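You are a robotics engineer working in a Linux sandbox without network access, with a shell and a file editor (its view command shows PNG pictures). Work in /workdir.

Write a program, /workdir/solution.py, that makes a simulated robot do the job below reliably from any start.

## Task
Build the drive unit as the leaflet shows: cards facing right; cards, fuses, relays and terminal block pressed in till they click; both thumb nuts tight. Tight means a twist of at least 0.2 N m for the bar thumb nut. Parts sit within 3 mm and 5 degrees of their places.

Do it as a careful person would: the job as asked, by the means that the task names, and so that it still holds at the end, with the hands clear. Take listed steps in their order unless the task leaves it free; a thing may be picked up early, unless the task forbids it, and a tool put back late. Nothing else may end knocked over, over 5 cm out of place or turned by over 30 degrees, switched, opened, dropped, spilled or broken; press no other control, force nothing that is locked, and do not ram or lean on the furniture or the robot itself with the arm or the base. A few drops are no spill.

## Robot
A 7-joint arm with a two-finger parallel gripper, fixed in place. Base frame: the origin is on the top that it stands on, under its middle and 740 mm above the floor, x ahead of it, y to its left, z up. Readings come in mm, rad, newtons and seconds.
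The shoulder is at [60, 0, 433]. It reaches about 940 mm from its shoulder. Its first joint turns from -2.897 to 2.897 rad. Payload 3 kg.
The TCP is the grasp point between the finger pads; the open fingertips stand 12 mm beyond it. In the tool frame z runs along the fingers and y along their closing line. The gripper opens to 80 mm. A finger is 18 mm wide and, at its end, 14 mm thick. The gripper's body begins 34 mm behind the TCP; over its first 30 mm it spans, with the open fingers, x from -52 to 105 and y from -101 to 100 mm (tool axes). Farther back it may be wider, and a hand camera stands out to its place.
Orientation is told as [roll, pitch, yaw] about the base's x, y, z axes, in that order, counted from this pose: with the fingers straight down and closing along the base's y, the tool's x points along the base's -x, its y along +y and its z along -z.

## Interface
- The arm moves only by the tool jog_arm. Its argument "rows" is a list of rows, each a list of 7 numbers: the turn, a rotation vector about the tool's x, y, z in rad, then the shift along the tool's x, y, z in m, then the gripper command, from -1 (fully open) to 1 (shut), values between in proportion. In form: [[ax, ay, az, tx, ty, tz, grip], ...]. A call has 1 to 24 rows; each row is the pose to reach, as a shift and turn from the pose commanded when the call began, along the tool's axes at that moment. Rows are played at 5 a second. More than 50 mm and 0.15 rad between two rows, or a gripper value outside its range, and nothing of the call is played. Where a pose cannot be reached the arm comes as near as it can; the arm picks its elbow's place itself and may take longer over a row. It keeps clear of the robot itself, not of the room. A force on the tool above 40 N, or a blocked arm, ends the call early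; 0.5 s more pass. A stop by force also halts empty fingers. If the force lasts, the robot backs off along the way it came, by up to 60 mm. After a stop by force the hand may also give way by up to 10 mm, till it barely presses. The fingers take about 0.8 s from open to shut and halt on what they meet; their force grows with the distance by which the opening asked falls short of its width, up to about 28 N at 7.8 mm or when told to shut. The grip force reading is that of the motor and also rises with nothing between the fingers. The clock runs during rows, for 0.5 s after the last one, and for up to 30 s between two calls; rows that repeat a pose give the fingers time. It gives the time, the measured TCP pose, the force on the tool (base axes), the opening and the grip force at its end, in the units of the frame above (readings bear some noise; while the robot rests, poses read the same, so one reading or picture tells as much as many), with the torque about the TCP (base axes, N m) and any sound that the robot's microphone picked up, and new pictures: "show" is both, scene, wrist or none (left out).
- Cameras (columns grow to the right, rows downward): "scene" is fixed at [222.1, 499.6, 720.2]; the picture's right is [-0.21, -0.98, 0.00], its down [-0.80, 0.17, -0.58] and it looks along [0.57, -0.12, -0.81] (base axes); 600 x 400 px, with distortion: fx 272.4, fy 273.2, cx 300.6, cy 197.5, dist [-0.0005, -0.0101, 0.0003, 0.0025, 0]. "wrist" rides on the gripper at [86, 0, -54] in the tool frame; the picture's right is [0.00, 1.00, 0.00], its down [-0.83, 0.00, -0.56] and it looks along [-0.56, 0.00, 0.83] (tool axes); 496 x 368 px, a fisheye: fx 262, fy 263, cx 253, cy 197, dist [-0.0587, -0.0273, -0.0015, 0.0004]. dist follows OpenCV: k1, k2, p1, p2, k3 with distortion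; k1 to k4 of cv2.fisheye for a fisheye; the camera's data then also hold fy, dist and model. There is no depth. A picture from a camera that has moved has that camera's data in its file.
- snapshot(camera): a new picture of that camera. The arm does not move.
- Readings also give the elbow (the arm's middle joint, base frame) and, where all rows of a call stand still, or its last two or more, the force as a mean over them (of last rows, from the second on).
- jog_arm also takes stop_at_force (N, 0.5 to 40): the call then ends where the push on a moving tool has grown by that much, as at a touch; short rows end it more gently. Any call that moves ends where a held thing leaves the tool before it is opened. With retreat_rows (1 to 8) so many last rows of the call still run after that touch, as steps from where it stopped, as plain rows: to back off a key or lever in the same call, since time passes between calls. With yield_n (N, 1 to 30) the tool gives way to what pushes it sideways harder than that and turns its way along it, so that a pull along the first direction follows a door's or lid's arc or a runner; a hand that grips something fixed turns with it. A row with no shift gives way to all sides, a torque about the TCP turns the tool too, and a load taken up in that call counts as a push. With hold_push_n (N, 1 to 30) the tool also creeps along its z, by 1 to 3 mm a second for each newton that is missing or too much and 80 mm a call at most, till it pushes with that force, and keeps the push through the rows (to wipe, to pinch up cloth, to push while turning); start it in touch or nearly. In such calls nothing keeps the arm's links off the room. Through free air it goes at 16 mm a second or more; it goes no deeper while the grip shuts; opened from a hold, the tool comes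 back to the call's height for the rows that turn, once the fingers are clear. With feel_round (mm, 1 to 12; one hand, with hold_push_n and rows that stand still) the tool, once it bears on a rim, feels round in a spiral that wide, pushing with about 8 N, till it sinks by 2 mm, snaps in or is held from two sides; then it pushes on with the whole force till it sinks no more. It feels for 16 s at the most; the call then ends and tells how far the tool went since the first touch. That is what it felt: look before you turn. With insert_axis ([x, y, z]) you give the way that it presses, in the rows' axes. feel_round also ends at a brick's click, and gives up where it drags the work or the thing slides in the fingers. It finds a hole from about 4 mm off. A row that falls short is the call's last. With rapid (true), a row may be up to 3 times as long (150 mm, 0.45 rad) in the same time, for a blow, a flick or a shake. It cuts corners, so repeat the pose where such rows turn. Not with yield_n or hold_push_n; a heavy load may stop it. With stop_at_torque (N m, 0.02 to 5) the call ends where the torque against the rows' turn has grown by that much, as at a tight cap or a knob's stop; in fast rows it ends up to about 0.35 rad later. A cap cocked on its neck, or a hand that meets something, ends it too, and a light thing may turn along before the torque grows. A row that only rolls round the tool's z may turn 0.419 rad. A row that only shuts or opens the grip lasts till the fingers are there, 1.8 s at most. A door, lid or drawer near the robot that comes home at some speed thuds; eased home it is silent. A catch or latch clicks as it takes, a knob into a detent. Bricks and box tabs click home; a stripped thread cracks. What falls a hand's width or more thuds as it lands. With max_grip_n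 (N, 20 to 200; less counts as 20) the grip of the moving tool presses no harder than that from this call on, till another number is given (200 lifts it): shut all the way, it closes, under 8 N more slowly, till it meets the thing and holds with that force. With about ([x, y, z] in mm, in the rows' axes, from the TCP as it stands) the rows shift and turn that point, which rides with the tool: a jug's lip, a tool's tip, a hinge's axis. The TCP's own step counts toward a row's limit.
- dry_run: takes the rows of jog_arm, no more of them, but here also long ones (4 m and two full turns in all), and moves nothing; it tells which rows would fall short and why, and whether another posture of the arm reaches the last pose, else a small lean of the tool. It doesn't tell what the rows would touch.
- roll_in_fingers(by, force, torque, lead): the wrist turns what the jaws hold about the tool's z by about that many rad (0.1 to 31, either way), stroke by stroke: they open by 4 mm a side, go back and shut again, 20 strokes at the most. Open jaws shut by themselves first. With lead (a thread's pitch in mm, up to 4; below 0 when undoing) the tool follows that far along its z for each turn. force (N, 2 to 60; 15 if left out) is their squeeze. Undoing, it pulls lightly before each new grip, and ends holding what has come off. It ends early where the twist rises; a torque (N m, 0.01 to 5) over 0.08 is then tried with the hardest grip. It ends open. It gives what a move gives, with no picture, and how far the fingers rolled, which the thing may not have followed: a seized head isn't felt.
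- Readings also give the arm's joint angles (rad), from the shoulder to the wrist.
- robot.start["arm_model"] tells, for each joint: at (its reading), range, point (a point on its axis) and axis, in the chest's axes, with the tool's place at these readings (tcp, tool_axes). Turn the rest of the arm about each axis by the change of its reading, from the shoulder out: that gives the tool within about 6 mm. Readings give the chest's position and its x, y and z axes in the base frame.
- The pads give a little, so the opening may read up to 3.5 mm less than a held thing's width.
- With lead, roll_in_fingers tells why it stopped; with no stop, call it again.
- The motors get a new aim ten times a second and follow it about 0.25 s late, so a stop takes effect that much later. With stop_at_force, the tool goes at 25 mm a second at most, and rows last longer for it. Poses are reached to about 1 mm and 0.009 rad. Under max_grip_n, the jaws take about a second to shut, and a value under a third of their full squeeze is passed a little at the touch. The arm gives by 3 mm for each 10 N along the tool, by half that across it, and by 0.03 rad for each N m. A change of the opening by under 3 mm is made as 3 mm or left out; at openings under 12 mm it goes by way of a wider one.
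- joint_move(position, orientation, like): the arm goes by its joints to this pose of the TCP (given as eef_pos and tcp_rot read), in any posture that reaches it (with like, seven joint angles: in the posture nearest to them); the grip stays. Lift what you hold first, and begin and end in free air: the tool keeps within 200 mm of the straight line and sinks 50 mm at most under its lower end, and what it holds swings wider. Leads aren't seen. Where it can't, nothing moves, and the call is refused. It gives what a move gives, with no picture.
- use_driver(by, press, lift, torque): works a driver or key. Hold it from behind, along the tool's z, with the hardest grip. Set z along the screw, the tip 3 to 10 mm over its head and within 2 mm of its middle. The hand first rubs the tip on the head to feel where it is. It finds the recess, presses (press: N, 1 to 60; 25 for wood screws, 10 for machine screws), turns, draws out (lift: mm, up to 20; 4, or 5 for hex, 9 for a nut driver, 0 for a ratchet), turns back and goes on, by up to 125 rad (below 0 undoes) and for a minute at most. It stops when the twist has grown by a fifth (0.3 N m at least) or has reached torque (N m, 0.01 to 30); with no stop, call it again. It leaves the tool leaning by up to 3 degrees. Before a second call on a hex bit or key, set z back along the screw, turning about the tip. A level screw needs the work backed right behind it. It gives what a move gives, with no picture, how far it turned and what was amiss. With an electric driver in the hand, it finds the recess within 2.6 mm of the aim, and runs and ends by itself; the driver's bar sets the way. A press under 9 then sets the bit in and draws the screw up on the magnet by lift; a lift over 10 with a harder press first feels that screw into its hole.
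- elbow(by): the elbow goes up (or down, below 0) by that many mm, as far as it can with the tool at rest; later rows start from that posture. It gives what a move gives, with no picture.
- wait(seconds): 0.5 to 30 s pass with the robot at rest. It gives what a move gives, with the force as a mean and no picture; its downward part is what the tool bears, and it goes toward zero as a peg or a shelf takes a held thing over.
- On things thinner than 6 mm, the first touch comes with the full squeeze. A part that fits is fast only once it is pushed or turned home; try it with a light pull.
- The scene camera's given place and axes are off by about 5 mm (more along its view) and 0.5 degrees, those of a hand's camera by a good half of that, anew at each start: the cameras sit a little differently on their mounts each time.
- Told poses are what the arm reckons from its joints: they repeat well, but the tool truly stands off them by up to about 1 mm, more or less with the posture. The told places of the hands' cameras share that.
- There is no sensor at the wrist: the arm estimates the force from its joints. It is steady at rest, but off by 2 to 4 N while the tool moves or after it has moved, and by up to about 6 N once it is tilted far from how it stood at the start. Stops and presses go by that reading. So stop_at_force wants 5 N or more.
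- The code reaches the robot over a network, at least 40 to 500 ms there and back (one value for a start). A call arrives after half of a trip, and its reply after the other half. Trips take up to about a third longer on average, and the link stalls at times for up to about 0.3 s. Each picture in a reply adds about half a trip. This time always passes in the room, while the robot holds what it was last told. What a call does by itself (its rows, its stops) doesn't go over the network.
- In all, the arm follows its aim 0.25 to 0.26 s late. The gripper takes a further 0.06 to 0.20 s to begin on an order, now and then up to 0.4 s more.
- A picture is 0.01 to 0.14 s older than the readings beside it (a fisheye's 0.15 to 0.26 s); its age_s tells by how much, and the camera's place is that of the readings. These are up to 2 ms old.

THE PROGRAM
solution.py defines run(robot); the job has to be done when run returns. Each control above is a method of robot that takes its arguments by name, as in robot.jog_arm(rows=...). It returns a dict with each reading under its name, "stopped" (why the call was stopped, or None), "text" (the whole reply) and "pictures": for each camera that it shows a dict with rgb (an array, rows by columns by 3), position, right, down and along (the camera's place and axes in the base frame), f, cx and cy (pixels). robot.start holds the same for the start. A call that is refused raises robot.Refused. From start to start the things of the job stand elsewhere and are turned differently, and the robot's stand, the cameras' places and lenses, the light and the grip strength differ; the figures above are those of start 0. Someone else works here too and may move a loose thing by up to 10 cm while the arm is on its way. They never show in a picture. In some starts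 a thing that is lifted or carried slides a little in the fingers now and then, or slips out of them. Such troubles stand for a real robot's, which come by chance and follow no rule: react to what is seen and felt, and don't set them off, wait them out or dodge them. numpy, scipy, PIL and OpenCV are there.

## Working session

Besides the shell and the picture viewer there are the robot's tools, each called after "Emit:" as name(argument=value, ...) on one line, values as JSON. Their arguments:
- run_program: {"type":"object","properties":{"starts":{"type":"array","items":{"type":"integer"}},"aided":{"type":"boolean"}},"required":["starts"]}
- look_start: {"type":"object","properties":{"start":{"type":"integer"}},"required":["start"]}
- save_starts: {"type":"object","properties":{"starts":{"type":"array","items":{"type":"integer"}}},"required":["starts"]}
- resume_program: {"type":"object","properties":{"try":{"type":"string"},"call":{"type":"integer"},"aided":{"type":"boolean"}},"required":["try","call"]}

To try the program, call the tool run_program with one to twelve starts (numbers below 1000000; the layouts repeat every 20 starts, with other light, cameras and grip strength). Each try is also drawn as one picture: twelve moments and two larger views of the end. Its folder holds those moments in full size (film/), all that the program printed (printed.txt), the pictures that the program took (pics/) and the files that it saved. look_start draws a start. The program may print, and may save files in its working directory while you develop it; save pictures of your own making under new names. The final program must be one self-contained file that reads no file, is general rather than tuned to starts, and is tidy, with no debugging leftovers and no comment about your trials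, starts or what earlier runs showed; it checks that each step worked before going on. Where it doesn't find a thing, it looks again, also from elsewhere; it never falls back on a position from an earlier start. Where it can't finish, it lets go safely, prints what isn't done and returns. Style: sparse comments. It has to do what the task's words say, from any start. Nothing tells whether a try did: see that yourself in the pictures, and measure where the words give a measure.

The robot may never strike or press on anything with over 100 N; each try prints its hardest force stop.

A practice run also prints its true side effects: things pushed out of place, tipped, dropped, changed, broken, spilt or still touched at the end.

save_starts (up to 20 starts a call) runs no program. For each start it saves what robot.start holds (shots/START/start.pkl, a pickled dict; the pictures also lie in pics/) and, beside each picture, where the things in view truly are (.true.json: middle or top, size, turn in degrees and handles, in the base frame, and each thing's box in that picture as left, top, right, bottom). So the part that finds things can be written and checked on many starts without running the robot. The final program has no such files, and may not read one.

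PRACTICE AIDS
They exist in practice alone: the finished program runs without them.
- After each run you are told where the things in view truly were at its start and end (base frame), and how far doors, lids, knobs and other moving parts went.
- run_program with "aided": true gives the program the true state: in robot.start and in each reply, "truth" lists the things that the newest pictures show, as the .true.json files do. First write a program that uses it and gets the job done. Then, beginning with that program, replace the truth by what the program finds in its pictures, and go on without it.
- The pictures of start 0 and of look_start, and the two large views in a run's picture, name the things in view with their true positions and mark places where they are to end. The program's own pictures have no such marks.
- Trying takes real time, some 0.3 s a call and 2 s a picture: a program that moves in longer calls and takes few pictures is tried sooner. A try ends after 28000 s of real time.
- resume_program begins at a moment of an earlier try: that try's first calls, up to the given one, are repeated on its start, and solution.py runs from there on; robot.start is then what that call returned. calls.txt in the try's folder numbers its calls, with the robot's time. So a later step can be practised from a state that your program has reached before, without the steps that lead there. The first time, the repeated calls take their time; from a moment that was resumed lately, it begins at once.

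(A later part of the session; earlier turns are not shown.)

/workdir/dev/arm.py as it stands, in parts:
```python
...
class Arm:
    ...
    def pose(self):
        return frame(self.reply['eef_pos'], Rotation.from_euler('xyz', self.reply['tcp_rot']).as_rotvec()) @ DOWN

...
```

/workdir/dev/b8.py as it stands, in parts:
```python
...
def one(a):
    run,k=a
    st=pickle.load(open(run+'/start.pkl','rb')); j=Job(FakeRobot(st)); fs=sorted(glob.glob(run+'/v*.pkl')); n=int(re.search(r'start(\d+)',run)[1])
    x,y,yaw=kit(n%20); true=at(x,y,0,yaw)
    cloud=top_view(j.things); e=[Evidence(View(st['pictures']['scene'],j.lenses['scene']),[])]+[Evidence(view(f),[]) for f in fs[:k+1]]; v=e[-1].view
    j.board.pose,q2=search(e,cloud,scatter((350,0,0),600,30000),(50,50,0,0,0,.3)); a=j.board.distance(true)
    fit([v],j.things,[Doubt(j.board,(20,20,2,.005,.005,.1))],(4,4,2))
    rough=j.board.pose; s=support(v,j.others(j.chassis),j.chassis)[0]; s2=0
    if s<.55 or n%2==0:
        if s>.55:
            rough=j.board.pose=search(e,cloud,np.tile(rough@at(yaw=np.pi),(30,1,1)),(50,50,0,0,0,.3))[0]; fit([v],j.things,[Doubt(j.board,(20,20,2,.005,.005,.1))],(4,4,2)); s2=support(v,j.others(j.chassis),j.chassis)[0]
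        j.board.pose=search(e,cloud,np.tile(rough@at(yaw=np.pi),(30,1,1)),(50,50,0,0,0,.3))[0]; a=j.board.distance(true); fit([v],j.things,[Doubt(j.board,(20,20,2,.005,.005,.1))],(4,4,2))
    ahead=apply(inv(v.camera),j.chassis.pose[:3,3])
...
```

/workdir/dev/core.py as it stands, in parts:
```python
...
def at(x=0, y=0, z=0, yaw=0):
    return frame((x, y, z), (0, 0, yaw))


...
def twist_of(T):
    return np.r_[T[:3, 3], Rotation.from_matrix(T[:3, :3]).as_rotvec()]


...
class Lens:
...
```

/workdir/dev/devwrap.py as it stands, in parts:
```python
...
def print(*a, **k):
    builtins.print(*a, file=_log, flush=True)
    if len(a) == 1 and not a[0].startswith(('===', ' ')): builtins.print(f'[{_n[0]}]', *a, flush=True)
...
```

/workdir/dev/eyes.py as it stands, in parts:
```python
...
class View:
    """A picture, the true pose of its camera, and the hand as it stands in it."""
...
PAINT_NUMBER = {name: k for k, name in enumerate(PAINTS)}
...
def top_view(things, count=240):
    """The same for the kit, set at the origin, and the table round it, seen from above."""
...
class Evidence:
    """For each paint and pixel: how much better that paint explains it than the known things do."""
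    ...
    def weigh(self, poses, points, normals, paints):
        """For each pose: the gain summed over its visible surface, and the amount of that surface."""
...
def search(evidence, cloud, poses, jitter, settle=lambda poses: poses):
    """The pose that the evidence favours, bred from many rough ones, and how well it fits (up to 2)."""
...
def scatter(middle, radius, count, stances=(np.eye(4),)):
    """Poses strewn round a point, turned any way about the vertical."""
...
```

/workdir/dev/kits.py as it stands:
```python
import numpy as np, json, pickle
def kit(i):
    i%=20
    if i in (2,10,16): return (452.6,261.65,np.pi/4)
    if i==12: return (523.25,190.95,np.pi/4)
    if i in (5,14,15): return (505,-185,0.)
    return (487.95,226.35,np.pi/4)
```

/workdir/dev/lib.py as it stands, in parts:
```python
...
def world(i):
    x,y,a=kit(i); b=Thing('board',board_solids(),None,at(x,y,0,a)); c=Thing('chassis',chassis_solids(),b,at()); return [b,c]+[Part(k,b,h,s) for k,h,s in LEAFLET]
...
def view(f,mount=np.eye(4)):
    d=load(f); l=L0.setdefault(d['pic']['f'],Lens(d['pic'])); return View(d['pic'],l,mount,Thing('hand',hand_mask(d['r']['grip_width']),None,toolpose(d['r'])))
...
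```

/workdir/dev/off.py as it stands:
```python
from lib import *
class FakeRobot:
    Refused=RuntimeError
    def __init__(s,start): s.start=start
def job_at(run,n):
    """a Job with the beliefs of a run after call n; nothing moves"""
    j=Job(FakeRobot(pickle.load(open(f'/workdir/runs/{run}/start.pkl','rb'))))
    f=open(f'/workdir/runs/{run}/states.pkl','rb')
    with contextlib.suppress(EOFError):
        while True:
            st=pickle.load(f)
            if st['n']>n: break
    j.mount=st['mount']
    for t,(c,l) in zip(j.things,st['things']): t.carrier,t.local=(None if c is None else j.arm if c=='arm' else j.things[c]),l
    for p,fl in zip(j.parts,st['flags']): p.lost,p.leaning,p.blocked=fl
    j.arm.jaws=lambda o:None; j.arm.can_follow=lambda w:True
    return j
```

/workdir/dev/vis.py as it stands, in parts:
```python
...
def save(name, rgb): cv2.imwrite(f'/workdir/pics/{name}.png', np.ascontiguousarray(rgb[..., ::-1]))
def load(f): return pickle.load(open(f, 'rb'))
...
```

```bash
cd /workdir; cut -c1-170 runs/030_start121/log.txt | head -70; ls runs/030_start121 runs/030_start121/pics | head -40
```

```text
1 1s find_kit 1 tcp [315.8 444.1 340.1] F [ 0.9 -0.9 -1.7] w 79.9 
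2 5s find_kit 11 tcp [416.9  49.6 340.5] F [ 0.5  0.1 -0.9] w 79.9 
3 6s look.look 1 tcp [416.9  49.6 340.4] F [ 0.4  0.4 -2.4] w 79.9 
   fit kit board [ 3.2  5.2  1.8 -0.3 -2.1 19.1] 4.1s
   like chassis [18]
   fit kit board [  8.9 -15.8   1.5  -1.    2.7   8.4] 3.4s
   like chassis [32]
4 16s find_kit 2 tcp [  14.  -264.9  338.4] F [-1.2 -0.9 -2.9] w 79.9 
5 17s look.look 1 tcp [  13.6 -265.2  338.4] F [-1.  -1.1 -3.2] w 79.9 
   fit kit board [ 2.6  4.3  0.9  1.8 -2.3 13.6] 5.9s
   like chassis [18]
   fit kit board [ 7.7 -8.2  0.7 -0.8  0.2 30.5] 7.7s
   like chassis [26]
6 28s find_kit 10 tcp [-175.6 -570.   338.3] F [-0.4  0.6 -0.7] w 79.9 
7 28s look.look 1 tcp [-175.6 -569.5  338.4] F [ 0.2  0.2 -0.4] w 79.9 
   fit kit board [15.5  8.3  0.4 -0.1 -1.4 -1.7] 2.3s
   fit kit board [-24.2 -16.5   0.   -0.5  -0.1  15.1] 5.3s
8 40s find_kit 17 tcp [ 281.4 -127.3  338.1] F [-2.1  0.3 -0.6] w 79.9 
9 41s look.look 1 tcp [ 281.2 -127.2  338.2] F [-2.2  0.1 -0.8] w 79.9 
   fit kit board [ -5.    2.   -0.4   0.1   1.3 -14.3] 1.0s
   fit kit board [ 9.  -1.9 -0.2 -0.5  0.1 -8.8] 1.8s
10 54s find_kit 24 tcp [ 205.8 -476.5  341.4] F [ 0.6  1.9 -2.7] w 79.9 
11 55s find_kit 1 tcp [ 212.1 -513.4  340.4] F [ 0.2  1.5 -0.4] w 79.9 
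12 56s look.look 1 tcp [ 211.9 -512.8  340.3] F [ 0.1  1.3 -0.3] w 79.9 
   fit kit board [0. 0. 0. 0. 0. 0.] 0.0s
   fit kit board [ 0.  0.  0.  0.  0. -0.] 0.1s
13 70s find_kit 24 tcp [ 289.2 -279.8  340.9] F [-3.  -0.1 -1.3] w 79.9 
14 72s find_kit 7 tcp [ 560.8 -263.6  340.8] F [-1.9  0.1  1.9] w 79.9 
15 73s look.look 1 tcp [ 560.1 -263.4  341. ] F [-1.8  0.6  1.7] w 79.9 
   fit kit board [ 0.  0.  0.  0.  0. -0.] 0.0s
   fit kit board [ 0.  0.  0.  0.  0. -0.] 0.1s
Stopped, as the kit was not found. Not fitted: fuse, fuse, relay, relay, terminal block, capacitor, fan, processor card, axis card, axis card, axis card, axis card, axis 
END real 164s cpu 53s
runs/030_start121:
calls.txt
film
film.png
log.txt
pics
printed.txt
solution.py
start.pkl
states.pkl
v0003.pkl
v0005.pkl
v0007.pkl
v0009.pkl
v0012.pkl
v0015.pkl

runs/030_start121/pics:
000_scene.json
000_scene.png
000_wrist.json
000_wrist.png
003_wrist.json
003_wrist.png
007_wrist.json
007_wrist.png
010_wrist.json
010_wrist.png
013_wrist.json
013_wrist.png
017_wrist.json
017_wrist.png
021_wrist.json
021_wrist.png
```

```bash
cd /workdir; grep -n "=== part 14" -A200 runs/030_start122/log.txt | grep -E "twist|run_down|===" | cut -c1-120 | awk '{printf "%s | ", $0} END {print ""}' | sed 's/[0-9]*-   twist//g' | cut -c1-3000; cat dev/lib.py
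```

```text
759:=== part 14 thumb nut call 525 real 1067s cpu 159s | 806-560 906s tighten.run_down roll tcp [-134.1   18.4  123.6] F [ 1.6  1.3 -1.7] w 39.3 T [-0.36  0.02 -0.02] fingers ro | 807-561 909s tighten.run_down 14 tcp [-134.    18.8  123.7] F [ 0.7  1.  -1.4] w 39.3 T [-0.08  0.02  0.01]  | 808-562 918s tighten.run_down roll tcp [-134.    19.6  123.3] F [ 2.3  2.2 -0.7] w 39.4 T [-0.25 -0.1   0.  ] fingers ro | 809-563 922s tighten.run_down 13 tcp [-134.    20.2  123.6] F [ 0.6  1.5 -1.2] w 39.4 T [-0.05 -0.12 -0.06]  | 810-564 931s tighten.run_down roll tcp [-134.    19.6  123. ] F [1.9 0.5 0.5] w 38.9 T [-0.14 -0.03 -0.08] fingers rolle | 811-565 934s tighten.run_down 13 tcp [-134.2   19.8  122.4] F [ 2.6  1.6 -2.5] w 38.9 T [-0.26  0.11 -0.18]  | 812-566 944s tighten.run_down roll tcp [-134.1   19.   122.2] F [-0.1  2.  -1.4] w 39.0 T [-0.1  -0.14  0.17] fingers ro | 813-567 947s tighten.run_down 13 tcp [-133.5   18.9  122.4] F [ 1.6 -0.2 -2.5] w 39.0 T [-0.02  0.12  0.13]  | 814-568 956s tighten.run_down roll tcp [-134.6   20.3  122.2] F [2.7 1.8 0.8] w 39.3 T [-0.28  0.06 -0.15] fingers rolle | 815-569 960s tighten.run_down 14 tcp [-134.8   20.7  121.7] F [1.6 0.3 0. ] w 39.3 T [-0.18  0.04  0.01]  | 816-570 970s tighten.run_down roll tcp [-133.7   18.7  122. ] F [ 0.6  0.8 -3. ] w 38.9 T [-0.31  0.1  -0.09] fingers ro | 817-571 973s tighten.run_down 13 tcp [-133.8   18.7  121.6] F [ 2.   1.1 -1.5] w 38.9 T [-0.26  0.16 -0.05]  | 818-572 982s tighten.run_down roll tcp [-134.4   19.8  120.8] F [ 2.5  0.7 -1. ] w 39.4 T [-0.29  0.13 -0.03] fingers ro | 819-573 986s tighten.run_down 13 tcp [-134.5   20.2  121. ] F [ 2.7  0.6 -1.5] w 39.4 T [-0.13  0.17 -0.08]  | 820-574 995s tighten.run_down roll tcp [-134.1   18.8  121.3] F [ 1.8  2.3 -1.5] w 38.9 T [-0.23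  0.07  0.18] fingers ro | 821-575 998s tighten.run_down 14 tcp [-133.6   18.6  120.4] F [ 2.5  0.6 -2.3] w 38.9 T [-0.34  0.17 -0.07]  | 822-576 1008s tighten.run_down roll tcp [-134.3   19.6  119.9] F [ 2.2  1.8 -0.8] w 39.3 T [-0.27 -0.1  -0.02] fingers r | 823-577 1011s tighten.run_down 14 tcp [-134.2   19.5  120.2] F [ 1.8  0.1 -2.4] w 39.3 T [-0.16  0.01  0.1 ]  | 824-578 1021s tighten.run_down roll tcp [-134.1   19.   120.6] F [ 2.3  2.3 -1.1] w 38.9 T [-0.39 -0.12 -0.07] fingers r | 825-579 1024s tighten.run_down 14 tcp [-134.    18.7  120.4] F [3.5 1.7 0.1] w 38.9 T [-0.38  0.1   0.  ]  | 826-580 1040s tighten.run_down roll tcp [-134.2   19.   119.9] F [ 3.8  1.5 -0.7] w 39.8 T [-0.19  0.08 -0.02] fingers r | 827-581 1041s tighten.run_down 1 tcp [-135.    19.   141.6] F [ 2. -2. -2.] w 39.8 T [-0.06  0.24 -0.06]  |  -0.01 24.6 |  0.23 24.6 |  0.37 24.6 |  0.29 24.8 |  0.29 25.1 | 853-=== part 15 thumb nut call 600 real 1488s cpu 168s | 902-637 1123s tighten.run_down roll tcp [ 56.6  18.4 123. ] F [ 2.4  1.3 -0.4] w 39.4 T [-0.13  0.27  0.04] fingers roll | 903-638 1127s tighten.run_down 15 tcp [ 56.9  18.  123.5] F [ 3.7  1.4 -1.3] w 39.4 T [-0.32  0.19 -0.08]  | 904-639 1136s tighten
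import os,pickle,time
D=os.path.dirname(os.path.abspath(__file__))
from scipy.linalg import block_diag
for f in ('core','model','eyes','arm','plan','job'):
    if os.path.exists(f'{D}/{f}.py'): exec(compile(open(f'{D}/{f}.py').read(),f'{f}.py','exec'))
from vis import load,save,gam
from kits import kit
np.set_printoptions(suppress=True,precision=2,linewidth=200); U=np.array([1,1,1,1e3,1e3,1e3])
def toolpose(r):
    T=frame(r['eef_pos']); T[:3,:3]=Rotation.from_euler('xyz',r['tcp_rot']).as_matrix()@DOWN[:3,:3]; return T
def world(i):
    x,y,a=kit(i); b=Thing('board',board_solids(),None,at(x,y,0,a)); c=Thing('chassis',chassis_solids(),b,at()); return [b,c]+[Part(k,b,h,s) for k,h,s in LEAFLET]
L0={}
def view(f,mount=np.eye(4)):
    d=load(f); l=L0.setdefault(d['pic']['f'],Lens(d['pic'])); return View(d['pic'],l,mount,Thing('hand',hand_mask(d['r']['grip_width']),None,toolpose(d['r'])))
def show(v,things,z=3,box=(0,0,496,368),plain=False):
    box=np.clip(np.array(box).astype(int),0,v.lens.shape[::-1]*2); dep,lab,_=render(v.lens,v.bodies(things),1,box)
    im=cv2.resize(gam(v.rgb[box[1]:box[3],box[0]:box[2]],.7),None,fx=z,fy=z,interpolation=cv2.INTER_CUBIC)
    if plain: return im
    for ax in (0,1):
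        vv,u=np.nonzero(np.diff(lab,axis=1-ax)); k=(u+vv)%2==0; u,vv=u[k],vv[k]
        im[np.clip(((vv+.5+.5*ax)*z/2).astype(int),0,im.shape[0]-1),np.clip(((u+.5+.5*(1-ax))*z/2).astype(int),0,im.shape[1]-1)]=(255,0,255)
    return im
def rec(f):
    """view and things as the run believed them when the picture was taken"""
    d=load(f); st=d['state']; v=view(f,st['mount']); T=world(0)
    for t,(c,l) in zip(T,st['things']): t.carrier,t.local=(v.hand if c=='arm' else None if c is None else T[c]),l
    return v,T
def around(v,p,w=80,h=80):
    c=v.lens.project(apply(inv(v.camera)@p.pose,p.hull.mean(0))); c=np.clip(c,(w,h),(496-w,368-h)); return np.r_[c-(w,h),c+(w,h)].round()
```

```bash
cd /workdir; for s in 122 123 125 126 127 128 129 130; do echo $s $(grep -E "^   twist|=== part 15" runs/030_start$s/log.txt | sed 's/   twist//; s/=== part.*/ \/\/\/ /' | tr '\n' '|' | cut -c1-600); done; python3 - <<'E'
from PIL import Image
import glob
fs=sorted(glob.glob('runs/030_start121/pics/*.png'))
W=Image.new('RGB',(1500,1140))
for i,f in enumerate(fs):
    im=Image.open(f); im.thumbnail((500,380)); W.paste(im,((i%3)*500,(i//3)*380))
W.save('pics/q41.png')
E
```

```text
122 -0.01 24.6| 0.23 24.6| 0.37 24.6| 0.29 24.8| 0.29 25.1| /// | 0.15 25.1| 0.09 25.1| 0.01 24.8| 0.25 24.6| 0.43 24.6| 0.38 24.8| 0.18 25.1|
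123 -0.05 24.6| 0.04 24.6| 0.19 24.6| 0.04 25.0| /// | -0.01 25.0| 0.01 25.0| -0.03 25.0| -0.21 25.0| -0.2 24.6| -0.18 24.6| 0.09 24.6| 0.15 24.6| 0.25 25.0|
125 0.12 25.2| -0.04 24.8| 0.17 24.5| 0.15 24.5| 0.29 24.8| 0.35 24.8| 0.15 25.2| /// | 0.16 24.5| 0.44 24.5| 0.47 24.8| 0.42 25.2|
126 0.53 24.6| 0.64 24.6| /// | 0.36 24.9| 0.43 24.6| 0.51 24.4| 0.63 24.4|
127 -0.04 24.8| -0.04 24.6| 0.06 24.6| 0.26 24.6| 0.06 24.8| 0.03 25.3| /// | 0.2 25.3| 0.23 25.3| 0.01 25.1| -0.05 24.8| -0.05 24.6| 0.07 24.6| 0.11 24.6| 0.18 25.1|
128 0.43 24.6| 0.37 24.6| 0.45 24.6| 0.44 24.6| 0.46 24.6| 0.53 24.8| 0.34 25.1| /// | 0.41 24.8| 0.35 24.8| 0.44 25.1| 0.23 25.1| 0.1 24.8| 0.21 24.6| 0.32 24.6| 0.55 24.6| 0.61 24.6|
129 0.04 24.9| 0.07 24.6| 0.18 24.6| 0.21 24.6| 0.43 24.9| 0.21 25.2| /// | 0.31 25.2| 0.23 25.2| 0.12 25.2| 0.13 24.9| 0.11 24.6| 0.19 24.6| 0.42 24.6| 0.35 24.9| 0.24 24.9| 0.24 25.2|
130 0.17 24.6| 0.23 24.6| 0.32 24.6| 0.3 24.6| 0.25 24.8| 0.33 25.0| /// | 0.24 24.6| 0.27 24.6| 0.27 24.8| 0.29 25.0|
```

View /workdir/pics/q41.png

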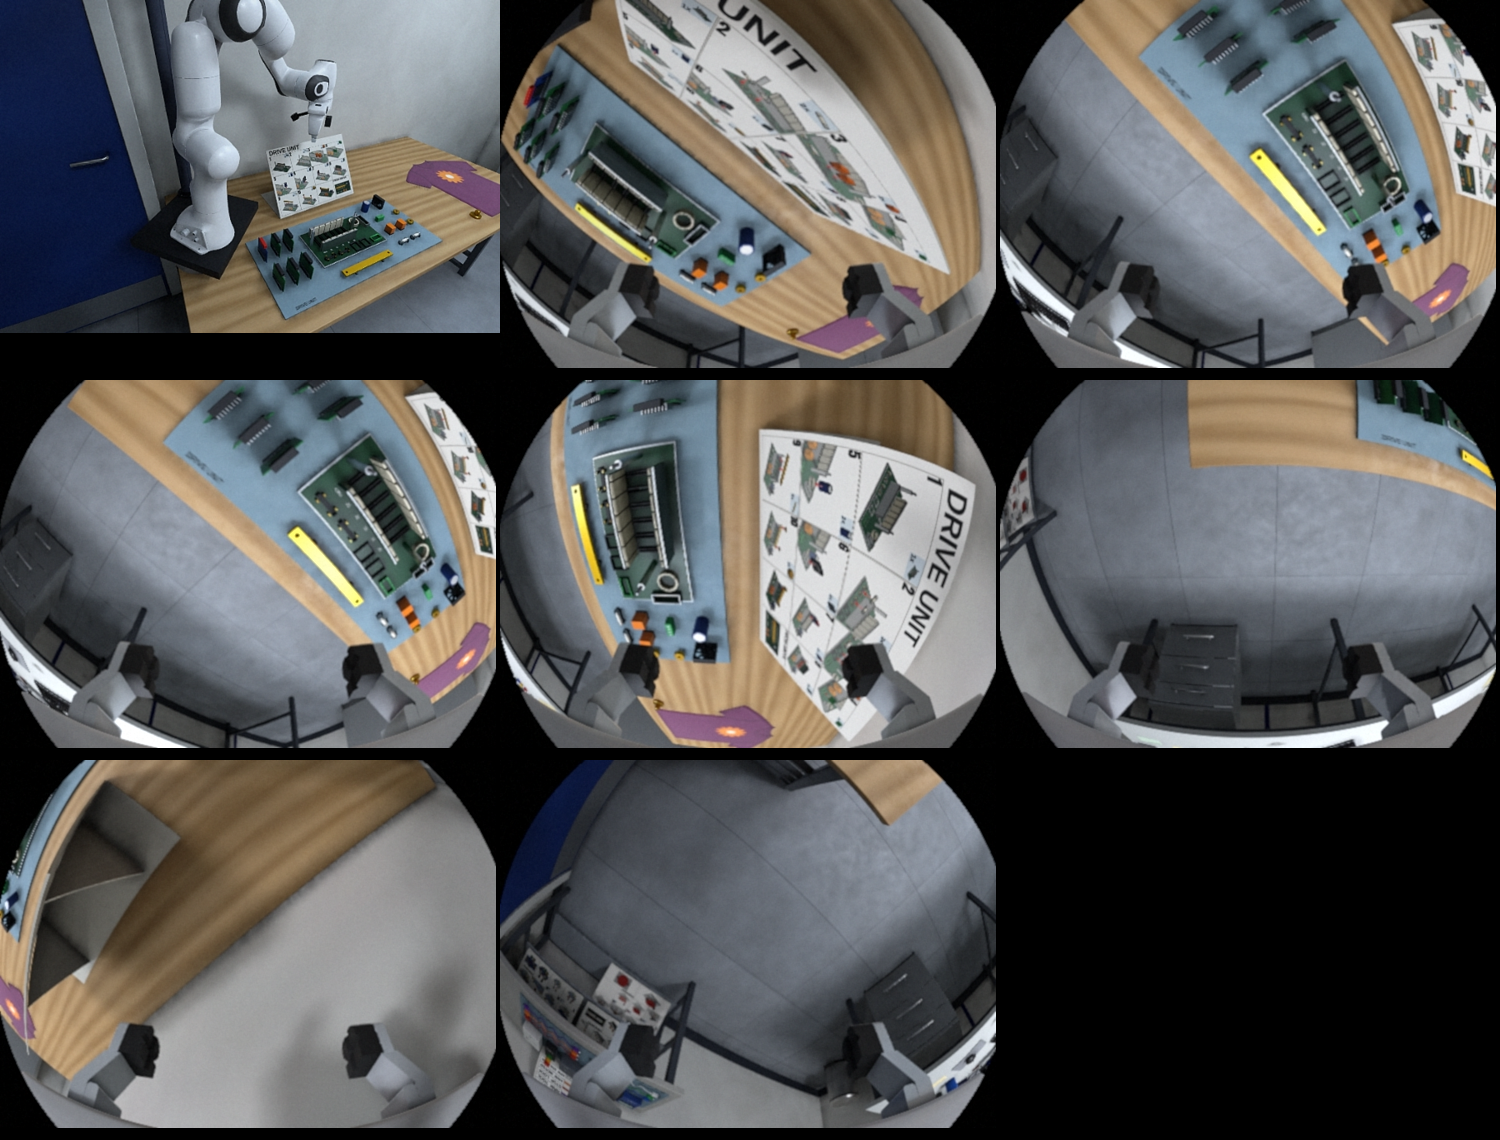

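```bash
cd /workdir; sed -n 759,853p runs/030_start122/log.txt | grep -v run_down | cut -c1-150 | head -60; cat dev/eyes.py
```

```text
=== part 14 thumb nut call 525 real 1067s cpu 159s
526 dry every row is in reach 1.8s
   grasp (array([-30.,   0., -15.]), array([-1.1,  0.6, 15.8]), 26)
527 848s fetch.pick 1 tcp [ -0.3 -19.4 190.3] F [2.8 3.2 0.9] w 36.1 
528 852s pick.go 16 tcp [314.2 -45.9  83.5] F [1.3 2.  0.3] w 36.1 q [ 0.7  1.2 -0.1  1.2  0.   0.6  0.4] 
529 853s look.look 1 tcp [314.2 -46.   83.8] F [1.3 2.  0.2] w 36.1 
   fit thumb nut [-0.8 -0.  -0.   0.   0.  -0. ] 0.0s
   fit thumb nut [ 0.7 -0.3 -0.1  0.9  1.6 -0. ] kit board [-0.9  0.2  1.3  0.1  4.4 -0.8] chassis [-0.  -0.  -0.   0.  -0.1  0. ] 0.8s
   like thumb nut [76]
530 856s fetch.pick 4 tcp [314.8 -46.6  45.8] F [ 2.4  0.6 -0.8] w 36.1 
531 857s look.look 1 tcp [314.6 -46.3  45.5] F [ 2.5  0.4 -0.8] w 36.1 
   fit thumb nut [-0.2  0.2  0.   0.   0.  -0. ] 0.0s
   fit thumb nut [-0.1  0.2 -0.   0.5  0.6  0. ] kit board [-0.3 -1.9 -0.8  3.5 -4.   6.2] chassis [ 0.   0.   0.  -0.   0.1 -0.1] 0.9s
   like thumb nut [68]
532 859s fetch.pick 3 tcp [314.6 -46.6  23.9] F [ 2.3  2.2 -1.8] w 36.1 
533 860s fetch.pick 1 tcp [314.6 -46.9  23.8] F [ 2.3  2.  -1.5] w 25.3 
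534 862s fetch.pick 3 seat [448.8 -65.1 -71.8  -2.4   5.7  -1.3] F [ 1.4  1.  -1.9] w 25.3 
535 867s align.go 23 seat [-1.  -2.2 59.8  5.3 -2.2  1.5] F [ 1.6  0.3 -1.3] w 25.3 q [ 1.1  0.1 -0.5  3.   0.1 -0.2  0.2] 
536 870s insert.align 4 seat [ 0.3 -0.4 25.2  5.3 -2.2  1.5] F [ 3.5  2.3 -0.5] w 25.3 
537 870s look.look 1 seat [ 0.3 -0.2 25.4  5.3 -2.2  1.5] F [ 3.5  2.3 -0.4] w 25.3 
   fit chassis [ 1.4  1.5 -0.1 -5.9 -1.6 -4.7] thumb nut [-0.5 -0.8  0.3  7.   8.3 -0. ] 1.3s
   like thumb nut [ 37  18  12  -1  -7 -10 -15 -21 -32 -37 -38 -49 -56]
538 873s insert.align 1 seat [-0.2  0.1 14.2 -5.8  0.7  0.5] F [ 1.3 -1.2  0.6] w 25.3 
539 874s look.look 1 seat [ 0.  -0.1 14.1 -5.8  0.7  0.5] F [ 1.3 -1.6  0.1] w 25.3 
   fit chassis [ 0.1  0.1  0.   1.7 -1.6  0.3] thumb nut [-0.3 -0.8  0.1 17.   9.9 -0. ] 0.9s
   like thumb nut [ 40  17   8  -3  -5  -7 -10  -9 -13 -23 -33 -41 -43]
540 876s insert.lower 1 seat [ 0.3 -0.  12.2  2.5  3.9  0.2] F [ 1.2 -0.4  1.1] w 25.3 
541 877s insert.lower 1 seat [ 0.1 -0.2  9.8  2.5  3.9  0.2] F [ 0.8  0.5 -0.1] w 25.3 
542 878s insert.lower 1 seat [ 0.3 -0.2  7.8  2.5  3.9  0.2] F [ 1.3 -0.8 -1.1] w 25.3 
543 879s insert.lower 1 seat [-0.  -0.1  6.3  0.  -0.5 -0.8] F [ 0.  -0.1  1.8] w 25.3 
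544 880s insert.lower 1 seat [-0.  -0.2  6.3 -2.2 -0.4 -1.3] F [ 0.2 -0.9  2.2] w 25.2 
545 880s insert.lower 1 seat [ 0.  -0.2  6.2 -2.5 -4.8 -0.8] F [-1.8 -0.9 15.5] w 25.2 
546 881s insert.lower 1 seat [ 0.  -0.2  6.2 -1.5 -3.1 -1.8] F [-0.3 -0.3  5.4] w 25.2 
547 883s insert.let_go 1 seat [ 0.   0.1  5.  -1.5 -3.1 -1.8] F [ 1.2  0.5 -1.7] w 32.2 
548 884s insert.let_go 3 tcp [-133.7   20.2  146.3] F [ 1.2  0.6 -3. ] w 32.2 
549 885s advance.tighten 1 tcp [-133.7   20.1  146.3] F [ 1.1  0.5 -3.2] w 38.2 T [-0.15  0.   -0.12] 
550 888s tighten.go 7 tcp [-133.    18.2  149.3] F [3.3 2.  0.3] w 38.2 q [ 0.4  0.2  0.1  2.9 -0.2  0.1  0.1] T [-0.45  0.11  0.08] 
551 889s advance.tighten 4 tcp [-132.5   17.8  148.6] F [ 1.6 -0.1 -0. ] w 38.2 T [-0.03  0.08 -0.05] 
552 890s advance.tighten 1 tcp [-132.5   17.8  148.6] F [ 1.1  2.5 -0.5] w 38.2 T [-0.24 -0.03  0.01] 
553 891s advance.tighten 1 tcp [-132.5   17.7  148.5] F [ 2.4  2.5 -0.4] w 38.2 T [-0.42  0.04  0.04] 
554 892s advance.tighten 1 tcp [-132.5   17.7  148.4] F [ 2.4  1.7 -3.3] w 38.2 T [-0.41  0.27  0.06] 
555 893s advance.tighten 1 tcp [-133.2   18.4  148.5] F [ 3.5  2.5 -1.9] w 38.2 T [-0.24  0.05  0.08] 
556 894s look.look 1 tcp [-132.9   18.1  148.5] F [ 3.7  2.6 -2. ] w 38.2 T [-0.34  0.05  0.15] 
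   fit chassis [-0.3  0.7 -0.3  3.5  3.8 -0.5] thumb nut [-0.   0.8 -1.3 -1.4  3.1  0. ] 1.0s
557 896s advance.tighten 1 tcp [-133.6   18.3  145.2] F [ 2.6  2.  -2.8] w 38.2 T [-0.34 -0.09  0.03] 
558 897s advance.tighten 3 tcp [-132.5   19.1  123.4] F [0.9 0.1 1.4] w 38.2 T [0.05 0.07 0.23] 
559 898s advance.tighten 1 tcp [-133.    19.8  123.7] F [0.4 3.8 1.8] w 25.1 T [-0.34 -0.03  0.07] 
582 1042s advance.tighten 1 tcp [-134.1   19.2  142.7] F [ 3.4  2.7 -1.2] w 39.8 T [-0.51  0.02  0.06] 
583 1043s advance.tighten 1 tcp [-134.3   19.   141.9] F [ 2.   2.8 -2.1] w 39.8 T [-0.27  0.07 -0.03] 
584 1044s advance.tighten 1 tcp [-134.1   19.   141.9] F [ 3.3  1.6 -2.1] w 39.8 T [-0.36  0.26 -0.05] 
585 1045s advance.tighten 1 tcp [-134.8   19.2  141.8] F [ 2.7  1.8 -2.3] w 39.8 T [-0.19  0.05 -0.09] 
586 1046s advance.tighten 1 tcp [-134.5   19.5  141.9] F [2.  1.  0.2] w 39.8 T [-0.18  0.14 -0.02] 
587 1047s look.look 1 tcp [-134.5   19.3  141.9] F [2.  1.  0.2] w 39.8 T [-0.16  0.15 -0.04] 
   fit chassis [-0.1  0.1 -0.   3.8  0.3  0.8] thumb nut [-0.6  0.3 -0.5  0.8 -1.1  0.1] 0.6s
588 1048s advance.tighten 1 tcp [-133.9   19.   141.7] F [ 2.1  1.3 -0.5] w 39.8 T [-0.22  0.    0.06] 
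589 1049s advance.tighten 1 tcp [-134.1   19.   140.4] F [ 2.3  1.4 -0.2] w 39.8 T [-0.37  0.12  0.04] 
590 1051s advance.tighten 3 tcp [-133.1   18.6  118.5] F [2.5 0.9 1. ] w 39.8 T [-0.32  0.02  0.04] 
591 1052s advance.tighten 1 tcp [-134.3   19.   118. ] F [-1.7  2.4  3.8] w 24.6 T [-0.17  0.05 -0.04] 
592 1053s tighten.wring 1 tcp [-134.3   19.   118. ] F [-2.8  1.8  2.6] w 24.6 T [-0.02  0.02 -0.01] 
   twist -0.01 24.6


# ---------------------------------------------------------------- seeing

def hand_mask(opening):
    half = opening / 2
    return ([Solid((-11, 11), sorted((j * (half - 1), j * (half + 19))), (-12, 14), 'mask') for j in SIDES]
            + [Solid((-13, 13), sorted((j * (half + 1), j * (half + 29))), (-40, -4), 'mask') for j in SIDES]
            + [Solid((-30, 24), (-104, 104), (-60, -33), 'mask')])


class View:
    """A picture, the true pose of its camera, and the hand as it stands in it."""

    def __init__(self, picture, lens, mount=np.eye(4), hand=None):
        self.rgb, self.lens, self.hand = picture['rgb'], lens, hand
        self.camera = frame(picture['position'])
        self.camera[:3, :3] = Rotation.from_matrix(np.c_[picture['right'], picture['down'], picture['along']]).as_matrix()
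        self.camera = self.camera @ mount

    def bodies(self, things):
        return [(thing.solids, inv(self.camera) @ thing.pose) for thing in things + [self.hand] if thing]

    def match(self, things, scale, window):
        return Match(self.lens, self.rgb, self.bodies(things), scale, window)

    def window(self, things, border):
        points = np.vstack([apply(inv(self.camera) @ thing.pose, thing.hull) for thing in things])
        uv = self.lens.project(points)
        return np.r_[uv.min(0) - border, uv.max(0) + border]


class Doubt:
    """A thing is expected at its present pose, within `spread` (mm, rad) along `axes`; level ones by default."""

    def __init__(self, thing, spread, axes=None):
        self.thing, self.expected = thing, thing.local
        A = adjoint(inv(frame(thing.pose[:3, 3]) if axes is None else axes) @ thing.pose)
        self.information = A.T @ np.diag(np.array(spread, float) ** -2) @ A
        if isinstance(thing, Part) and thing.kind.round_about is not None:
            self.information[3 + thing.kind.round_about, 3 + thing.kind.round_about] += 1e7

    @property
    def shift(self):
        return twist_of(inv(self.expected) @ self.thing.local)


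def fit(views, things, doubts, scales):
    """Moves the doubted things, coarse to fine, till they match the pictures; returns the information gained."""
    free = [doubt.thing for doubt in doubts]
    prior = block_diag(*(doubt.information for doubt in doubts))
    movers = [next((t for t in thing.lineage() if t in free), None) for thing in things + [views[0].hand] for _ in thing.solids]
    movers = np.array([[mover is thing for mover in movers] for thing in free])

    def equations(view, scale):
        def motion(points, numbers):
            return np.concatenate([rigid(inv(view.camera) @ thing.pose, points) * moves[numbers, None, None]
                                   for thing, moves in zip(free, movers)], 2)

        return view.match(things, scale, view.window(free, 10 * scale)).equations(motion)

    for scale in scales:
        for _ in range(7):
            H, g = map(sum, zip(*(equations(view, scale) for view in views)))
            step = np.linalg.solve(H + prior, g - prior @ np.concatenate([doubt.shift for doubt in doubts]))
            before = [thing.pose for thing in free]
            for thing, pose, twist in zip(free, before, step.reshape(-1, 6)):
                thing.pose = pose @ moved(twist)
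            if max(thing.distance(pose) for thing, pose in zip(free, before)) < .12 * scale ** 1.5:
                break
    return H


def support(view, others, thing, poses=None):
    """For each pose: the share of what the other things leave unexplained that the thing explains."""
    trials = [Thing(thing.name, thing.solids, None, pose) for pose in poses or [thing.pose]]
    window = view.window(trials, 12)
    scale = 1 if np.prod(window[2:] - window[:2]) < 70 ** 2 else 2
    matches = [view.match(others + extra, scale, window) for extra in [[]] + [[trial] for trial in trials]]
    shown = np.uint8(sum(match.depth < matches[0].depth for match in matches) > 0)[::2, ::2]
    region = cv2.dilate(shown, np.ones((7, 7), np.uint8)) & (sum(match.masked for match in matches) == 0)[::2, ::2]
    if region.sum() < 100:
        return np.zeros(len(trials))
    without, *left = (np.sqrt(match.misfit(*np.nonzero(region)) + .005).mean() for match in matches)
    return 1 - np.array(left) / without


# Colours in good light, in a picture whose kit board is on the whole USUAL_BOARD.
USUAL_BOARD = (85, 100, 106)
PAINTS = {'board': (96, 113, 121), 'wood': (156, 125, 87), 'steel': (135, 142, 140), 'grey': (62, 70, 75),
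          'black': (13, 14, 15), 'beige': (200, 194, 170), 'brass': (155, 120, 30), 'yellow': (248, 192, 22),
          'orange': (173, 84, 21), 'deck': (18, 47, 27), 'green': (24, 105, 47), 'card': (22, 74, 36),
          'blue': (14, 29, 68), 'red': (160, 30, 24), 'mask': (0, 0, 0)}
PAINT_NUMBER = {name: k for k, name in enumerate(PAINTS)}
TONES = (88, 96, 18)


def tone(rgb):
    """Numbers colours by their tint and brightness."""
    red, green, blue = np.moveaxis(np.log(np.maximum(rgb, 0) + 12), -1, 0)
    steps = 25 * (red - green) + 40, 25 * (blue - green) + 65, (red + green + blue) / .6 - 12
    return np.ravel_multi_index(np.array(steps, int), TONES, 'clip')


def palette(cast, exposure, white):
    """How often each paint shows as each tone, in shade and glare, with colour cast and exposure that uncertain."""
    random = np.random.default_rng(0)
    normal, lit = random.normal(size=(40000, 9)), random.random((40000, 1))
    table = []
    for name, rgb in PAINTS.items():
        shade, gloss = (.3, -8) if name in ('board', 'wood') else (1.4, -6)
        light = np.exp(exposure * normal[:, :1]) * lit ** shade * ((np.array(rgb) / 255) ** 2.2 + np.exp(gloss + 2 * normal[:, 1:2]))
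        seen = 255 * light ** (1 / 2.2)
        seen += .1 * normal[:, 2:3] * (seen - seen.mean(1, keepdims=True))
        seen = np.minimum(seen * (1 + cast * normal[:, 3:6]), white) + 1.5 * normal[:, 6:]
        counts = np.bincount(tone(seen), minlength=np.prod(TONES)).reshape(TONES)
        table.append(ndimage.gaussian_filter(counts / len(seen), (.7, .7, 1)).ravel())
    return np.float32(table)


def surface(thing, count=240):
    """Points, normals and paints spread over what shows of a thing; paints that cover little get more than their share."""
    random = np.random.default_rng(0)
    rows = []
    for solid in thing.solids:
        size = solid.hi - solid.lo
        faces = size.prod() / size
        axis = random.choice(3, 200, p=faces / faces.sum())
        normal = np.eye(3)[axis] * random.choice(SIDES, (200, 1))
        unit = np.where(normal != 0, normal, random.uniform(-1, 1, (200, 3)))
        if solid.axis is not None:
            across = np.arange(3) != solid.axis
            unit[:, across] *= (abs(unit[:, across]).max(1) / np.linalg.norm(unit[:, across], axis=1))[:, None]
            normal = np.where((axis == solid.axis)[:, None], normal, unit * across)
        rows.append(np.c_[solid.lo + size * (unit + 1) / 2, normal, np.full((200, 2), (PAINT_NUMBER[solid.paint], faces.sum()))])
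    rows = np.vstack(rows)
    for solid, reach in itertools.product(thing.solids, (.5, 5)):
        rows = rows[~solid.contains(rows[:, :3] + reach * rows[:, 3:6])]
    paint = rows[:, 6].astype(int)
    share = rows[:, 7] / np.bincount(paint, rows[:, 7])[paint] ** .7
    chosen = random.choice(len(rows), count, p=share / share.sum())
    return rows[chosen, :3], rows[chosen, 3:6], paint[chosen]


def top_view(things, count=240):
    """The same for the kit, set at the origin, and the table round it, seen from above."""
    points = np.random.default_rng(0).uniform((-400, -212, 0), (400, 188, 0), (count, 3))
    points[::4] *= .4
    paints = np.full(count, PAINT_NUMBER['wood'])
    for thing in things:
        for solid in thing.solids:
            top, probes = apply(thing.pose, solid.hull)[:, 2].max(), apply(inv(thing.pose), points)
            probes[:, 2] = solid.hull[:, 2].mean()
            covered = solid.contains(probes) & (points[:, 2] < top)
            points[covered, 2], paints[covered] = top, PAINT_NUMBER[solid.paint]
    return points, np.tile((0, 0, 1), (count, 1)), paints


def painted(lens, bodies):
    """Range, paint and ray for each pixel of a picture of half the size; beyond the bodies is wood."""
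    depth, label, rays = render(lens, bodies, 4, np.array([0, 0, lens.shape[1] // 4, lens.shape[0] // 4]))
    paints = [PAINT_NUMBER['wood']] + [PAINT_NUMBER[solid.paint] for solids, _ in bodies for solid in solids]
    return depth, np.array(paints)[label // 8], rays


class Evidence:
    """For each paint and pixel: how much better that paint explains it than the known things do."""

    def __init__(self, view, known):
        self.view = view
        depth, expected, rays = painted(view.lens, view.bodies(known))
        self.depth = np.where((expected == PAINT_NUMBER['mask']) | (rays[2] < np.cos(1.02)), 0, depth)

        image = cv2.resize(view.rgb, depth.shape[::-1], interpolation=cv2.INTER_AREA).astype(np.float32)
        board = (expected == PAINT_NUMBER['board']) & (self.depth > 0)
        measured = board.sum() > 1000
        if measured:
            scale = USUAL_BOARD / np.median(image[board], 0)
            match = palette(.025, .3, 255 * scale)[:, tone(image * scale)]
        else:
            match = palette(.07, .8, 255)[:, tone(image)]
        rival = np.where(cv2.erode(np.uint8(board), np.ones((3, 3))), 3e-5, 2e-4)
        rival = np.maximum(rival, match[PAINT_NUMBER['steel']] * (expected == PAINT_NUMBER['wood']) * measured)
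        for number in np.unique(expected):
            rival = np.maximum(rival, match[number] * cv2.dilate(np.uint8(expected == number), np.ones((3, 3))))
        self.gain = np.float32(np.clip(np.log((match + 2e-5) / rival), -2, 2))

    def likeness(self, thing):
        """How well the thing's colours show where it is thought to be (up to 2)."""
        gains = self.covered(thing)
        return gains.sum() / max(len(gains), 20)

    def covered(self, thing):
        """The gains of the pixels that the thing would fill."""
        depth, paint, _ = painted(self.view.lens, self.view.bodies([thing])[:1])
        shown = (depth < np.minimum(self.depth + 4, 5e3)) & (paint != PAINT_NUMBER['mask'])
        return self.gain[(paint[shown], *np.nonzero(shown))]

    def weigh(self, poses, points, normals, paints):
        """For each pose: the gain summed over its visible surface, and the amount of that surface."""
        poses = (inv(self.view.camera) @ poses).astype(np.float32)
        turn = poses[:, :3, :3].transpose(0, 2, 1)
        seen = points.astype(np.float32) @ turn + poses[:, None, :3, 3]
        far = np.linalg.norm(seen, axis=2)
        u, v = np.moveaxis(self.view.lens.project(seen) / 2 + .25, 2, 0).astype(int)
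        inside = (u >= 0) & (v >= 0) & (u < self.depth.shape[1]) & (v < self.depth.shape[0])
        u, v = u * inside, v * inside
        facing = np.maximum(-(seen * (normals.astype(np.float32) @ turn)).sum(2) / far, 0)
        facing *= inside & (far < self.depth[v, u] + 4)
        return (facing * self.gain[paints, v, u]).sum(1), facing.sum(1)


def search(evidence, cloud, poses, jitter, settle=lambda poses: poses):
    """The pose that the evidence favours, bred from many rough ones, and how well it fits (up to 2)."""
    random = np.random.default_rng(len(poses))
    for generation in range(12):
        poses = settle(poses)
        sample = [a[:80] for a in cloud] if generation < 2 else cloud
        gain, shown = sum(np.array(e.weigh(poses, *sample)) for e in evidence)
        order = np.argsort(-gain)
        best, quality = poses[order[0]], gain[order[0]] / max(shown[order[0]], 5)
        kept = poses[order[:max(30, 400 >> generation)]]
        poses = np.repeat(kept, 1600 // len(kept) if generation < 3 else 20, 0)
        twist = random.normal(size=(len(poses), 6)) * jitter * .8 ** generation * random.random((len(poses), 1))
        poses[:, :3, :3] = Rotation.from_rotvec(twist[:, 3:]).as_matrix() @ poses[:, :3, :3]
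        poses[:, :3, 3] += twist[:, :3]
        poses = np.concatenate([kept, poses])
    return best, quality


def scatter(middle, radius, count, stances=(np.eye(4),)):
    """Poses strewn round a point, turned any way about the vertical."""
    random = np.random.default_rng(count)
    poses = np.tile(np.eye(4), (count, 1, 1))
    yaw = Rotation.from_rotvec(np.outer(random.uniform(-np.pi, np.pi, count), (0, 0, 1))).as_matrix()
    poses[:, :3, :3] = yaw @ np.array(stances)[random.integers(len(stances), size=count), :3, :3]
    poses[:, :3, 3] = middle + random.uniform(-radius, radius, (count, 3)) * (1, 1, 0)
    return poses


def sweep(evidence, relief, part, centre, radius, stances, passed=()):
    """The likeliest resting pose of a part near a point, but not at the points already passed over."""
    def settle(poses):
        for point in passed:
            poses = poses[np.linalg.norm((poses @ np.r_[part.middle, 1])[:, :2] - point[:2], axis=1) > 25]
        return relief.settle(poses, part.hull)

    poses = scatter(centre, radius, 3000 + int(1.3 * radius ** 2), stances)
    poses[:, :3, 3] -= poses[:, :3, :3] @ part.middle
    return search(evidence, surface(part), poses, (6, 6, 0, 0, 0, .4), settle)
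```

```bash
cd /workdir/dev; cat b8.py; cat vis.py | head -30; cat > q42.py <<'E'
from lib import *
import glob
run='/workdir/runs/030_start121'
st=pickle.load(open(run+'/start.pkl','rb'))
T=world(121); true=T[0].pose; T[0].local=at()
cloud=top_view(T); anywhere=scatter((350,0,0),600,30000)
p=st['pictures']['scene']; ev=[Evidence(View(p,Lens(p)),[])]
for f in sorted(glob.glob(run+'/v*.pkl'))[:3]: ev.append(Evidence(view(f),[]))
names=list(PAINTS)
def rep(pose):
    print(twist_of(pose), [np.round(e.weigh(pose[None],*cloud),0).ravel().tolist() for e in ev])
    for k in np.unique(cloud[2]):
        m=cloud[2]==k; print('   ',names[k],m.sum(),[np.round(e.weigh(pose[None],*[c[m] for c in cloud]),0).ravel().tolist() for e in ev])
rep(true)
for n in (1,2,3,4):
    b=search(ev[:n],cloud,anywhere,(50,50,0,0,0,.3)); print(n,twist_of(b[0]),b[1])
rep(b[0])
ims=[]
for e in ev:
    g=e.gain[[PAINT_NUMBER[n] for n in ('wood','deck','board')]].transpose(1,2,0)
    ims.append(cv2.resize(np.uint8((g+2)*63),(496,368)))
save('q42',np.vstack([np.hstack(ims[:2]),np.hstack(ims[2:])]))
v=ev[1].view; print(v.rgb[100,230],v.rgb[250,200])
E
export OMP_NUM_THREADS=1 OPENBLAS_NUM_THREADS=1; python3 q42.py
```

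```text
"""find_kit's test on recorded views"""
from off import *
import glob,lib,sys,re
from multiprocessing import Pool
def one(a):
    run,k=a
    st=pickle.load(open(run+'/start.pkl','rb')); j=Job(FakeRobot(st)); fs=sorted(glob.glob(run+'/v*.pkl')); n=int(re.search(r'start(\d+)',run)[1])
    x,y,yaw=kit(n%20); true=at(x,y,0,yaw)
    cloud=top_view(j.things); e=[Evidence(View(st['pictures']['scene'],j.lenses['scene']),[])]+[Evidence(view(f),[]) for f in fs[:k+1]]; v=e[-1].view
    j.board.pose,q2=search(e,cloud,scatter((350,0,0),600,30000),(50,50,0,0,0,.3)); a=j.board.distance(true)
    fit([v],j.things,[Doubt(j.board,(20,20,2,.005,.005,.1))],(4,4,2))
    rough=j.board.pose; s=support(v,j.others(j.chassis),j.chassis)[0]; s2=0
    if s<.55 or n%2==0:
        if s>.55:
            rough=j.board.pose=search(e,cloud,np.tile(rough@at(yaw=np.pi),(30,1,1)),(50,50,0,0,0,.3))[0]; fit([v],j.things,[Doubt(j.board,(20,20,2,.005,.005,.1))],(4,4,2)); s2=support(v,j.others(j.chassis),j.chassis)[0]
        j.board.pose=search(e,cloud,np.tile(rough@at(yaw=np.pi),(30,1,1)),(50,50,0,0,0,.3))[0]; a=j.board.distance(true); fit([v],j.things,[Doubt(j.board,(20,20,2,.005,.005,.1))],(4,4,2))
    ahead=apply(inv(v.camera),j.chassis.pose[:3,3])
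    return n,k,a,j.board.distance(true),ahead[2]/np.linalg.norm(ahead),support(v,j.others(j.chassis),j.chassis)[0],s2
runs=[(r,k) for r in sorted(glob.glob('../runs/02[0-46]*')) for k in range(min(3,open(r+'/log.txt').read().count(' find_kit ')-1))]
with Pool(2) as P: R=np.array(P.map(one,runs))
print(len(R)); print(R[np.argsort(R[:,5])][:5]); print(R[np.argsort(-R[:,2])][:4]); print(R[:,6].max())
import numpy as np, cv2, pickle, glob, json
def project(pic, P):
    P = np.asarray(P, float)
    d = P - np.asarray(pic['position'])
    x, y, z = d @ np.asarray(pic['right']), d @ np.asarray(pic['down']), d @ np.asarray(pic['along'])
    k = pic['dist']
    if pic['model'] == 'fisheye':
        r = np.hypot(x, y) + 1e-9; t = np.arctan2(r, z); t2 = t * t
        s = t * (1 + t2 * (k[0] + t2 * (k[1] + t2 * (k[2] + t2 * k[3])))) / r
        u, v = x * s, y * s
        bad = t > 1.25
    else:
        bad = z < 1e-3; z = np.maximum(z, 1e-3)
        a, b = x / z, y / z; r2 = a * a + b * b
        s = 1 + r2 * (k[0] + r2 * (k[1] + r2 * k[4]))
        u = a * s + 2 * k[2] * a * b + k[3] * (r2 + 2 * a * a); v = b * s + k[2] * (r2 + 2 * b * b) + 2 * k[3] * a * b
        bad |= r2 > 3
    out = np.stack([pic['f'] * u + pic['cx'], pic['fy'] * v + pic['cy']], -1)
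    out[bad] = -1000
    return out
def sample(pic, P, interp=cv2.INTER_CUBIC):
    uv = project(pic, P).astype(np.float32)
    return cv2.remap(pic['rgb'], uv[..., 0], uv[..., 1], interp)
def plane(o, ex, ey, xs, ys):
    X, Y = np.meshgrid(xs, ys)
    return np.asarray(o, float) + X[..., None] * np.asarray(ex) + Y[..., None] * np.asarray(ey)
def pinhole(pic, f=600, w=1200, h=900, up=False):
    s = -1 if up else 1
    return sample(pic, plane(np.array(pic['position']) + f * np.array(pic['along']), s*np.array(pic['right']), s*np.array(pic['down']), np.arange(w) - w / 2, np.arange(h) - h / 2))
def save(name, rgb): cv2.imwrite(f'/workdir/pics/{name}.png', np.ascontiguousarray(rgb[..., ::-1]))
[487.95 226.35   0.     0.     0.     0.79] [[13.0, 164.0], [83.0, 162.0], [85.0, 162.0], [91.0, 153.0]]
    board 95 [[54.0, 66.0], [100.0, 59.0], [99.0, 60.0], [101.0, 54.0]]
    wood 54 [[-24.0, 35.0], [-7.0, 30.0], [-9.0, 31.0], [-4.0, 29.0]]
    steel 8 [[0.0, 5.0], [8.0, 6.0], [8.0, 6.0], [7.0, 6.0]]
    grey 1 [[0.0, 1.0], [-2.0, 1.0], [-1.0, 1.0], [-1.0, 1.0]]
    black 11 [[-10.0, 8.0], [2.0, 9.0], [4.0, 9.0], [-3.0, 7.0]]
    beige 2 [[3.0, 1.0], [3.0, 2.0], [3.0, 1.0], [3.0, 2.0]]
    brass 1 [[-1.0, 1.0], [-1.0, 1.0], [-2.0, 1.0], [-1.0, 1.0]]
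    yellow 4 [[-3.0, 3.0], [-4.0, 3.0], [-4.0, 3.0], [-3.0, 3.0]]
    orange 1 [[1.0, 1.0], [0.0, 0.0], [0.0, 1.0], [0.0, 0.0]]
    deck 60 [[-3.0, 41.0], [-16.0, 49.0], [-11.0, 48.0], [-8.0, 49.0]]
    green 1 [[-0.0, 1.0], [-1.0, 1.0], [-1.0, 1.0], [-0.0, 1.0]]
    card 1 [[-2.0, 1.0], [-1.0, 1.0], [-2.0, 1.0], [0.0, 0.0]]
    red 1 [[-2.0, 1.0], [0.0, 0.0], [0.0, 0.0], [0.0, 0.0]]
1 [862.63  95.22   0.     0.     0.     0.8 ] 0.83730114
2 [ 618.33 -143.88    0.      0.      0.      0.77] 0.57252157
3 [ 600.96 -160.63    0.      0.      0.      0.78] 0.49841797
4 [ 599.72 -160.64    0.      0.      0.      0.78] 0.5190918
[ 599.72 -160.64    0.      0.      0.      0.78] [[34.0, 45.0], [82.0, 159.0], [71.0, 172.0], [34.0, 49.0]]
    board 95 [[40.0, 23.0], [128.0, 65.0], [136.0, 69.0], [47.0, 23.0]]
    wood 54 [[-5.0, 17.0], [-19.0, 31.0], [-30.0, 36.0], [-13.0, 16.0]]
    steel 8 [[3.0, 2.0], [11.0, 6.0], [12.0, 6.0], [3.0, 2.0]]
    grey 1 [[0.0, 0.0], [1.0, 1.0], [1.0, 1.0], [0.0, 0.0]]
    black 11 [[0.0, 0.0], [-0.0, 7.0], [-0.0, 8.0], [0.0, 0.0]]
    beige 2 [[-1.0, 1.0], [-0.0, 2.0], [-0.0, 2.0], [-0.0, 1.0]]
    brass 1 [[0.0, 0.0], [-1.0, 1.0], [-1.0, 1.0], [0.0, 0.0]]
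    yellow 4 [[0.0, 0.0], [-5.0, 2.0], [-5.0, 3.0], [0.0, 0.0]]
    orange 1 [[0.0, 0.0], [-1.0, 1.0], [-1.0, 1.0], [-1.0, 0.0]]
    deck 60 [[-3.0, 2.0], [-29.0, 44.0], [-36.0, 46.0], [-2.0, 7.0]]
    green 1 [[0.0, 0.0], [-1.0, 1.0], [-1.0, 1.0], [0.0, 0.0]]
    card 1 [[0.0, 0.0], [0.0, 0.0], [-1.0, 1.0], [0.0, 0.0]]
    red 1 [[0.0, 0.0], [0.0, 0.0], [-1.0, 1.0], [0.0, 0.0]]
[127 153 173] [131 139 152]
```

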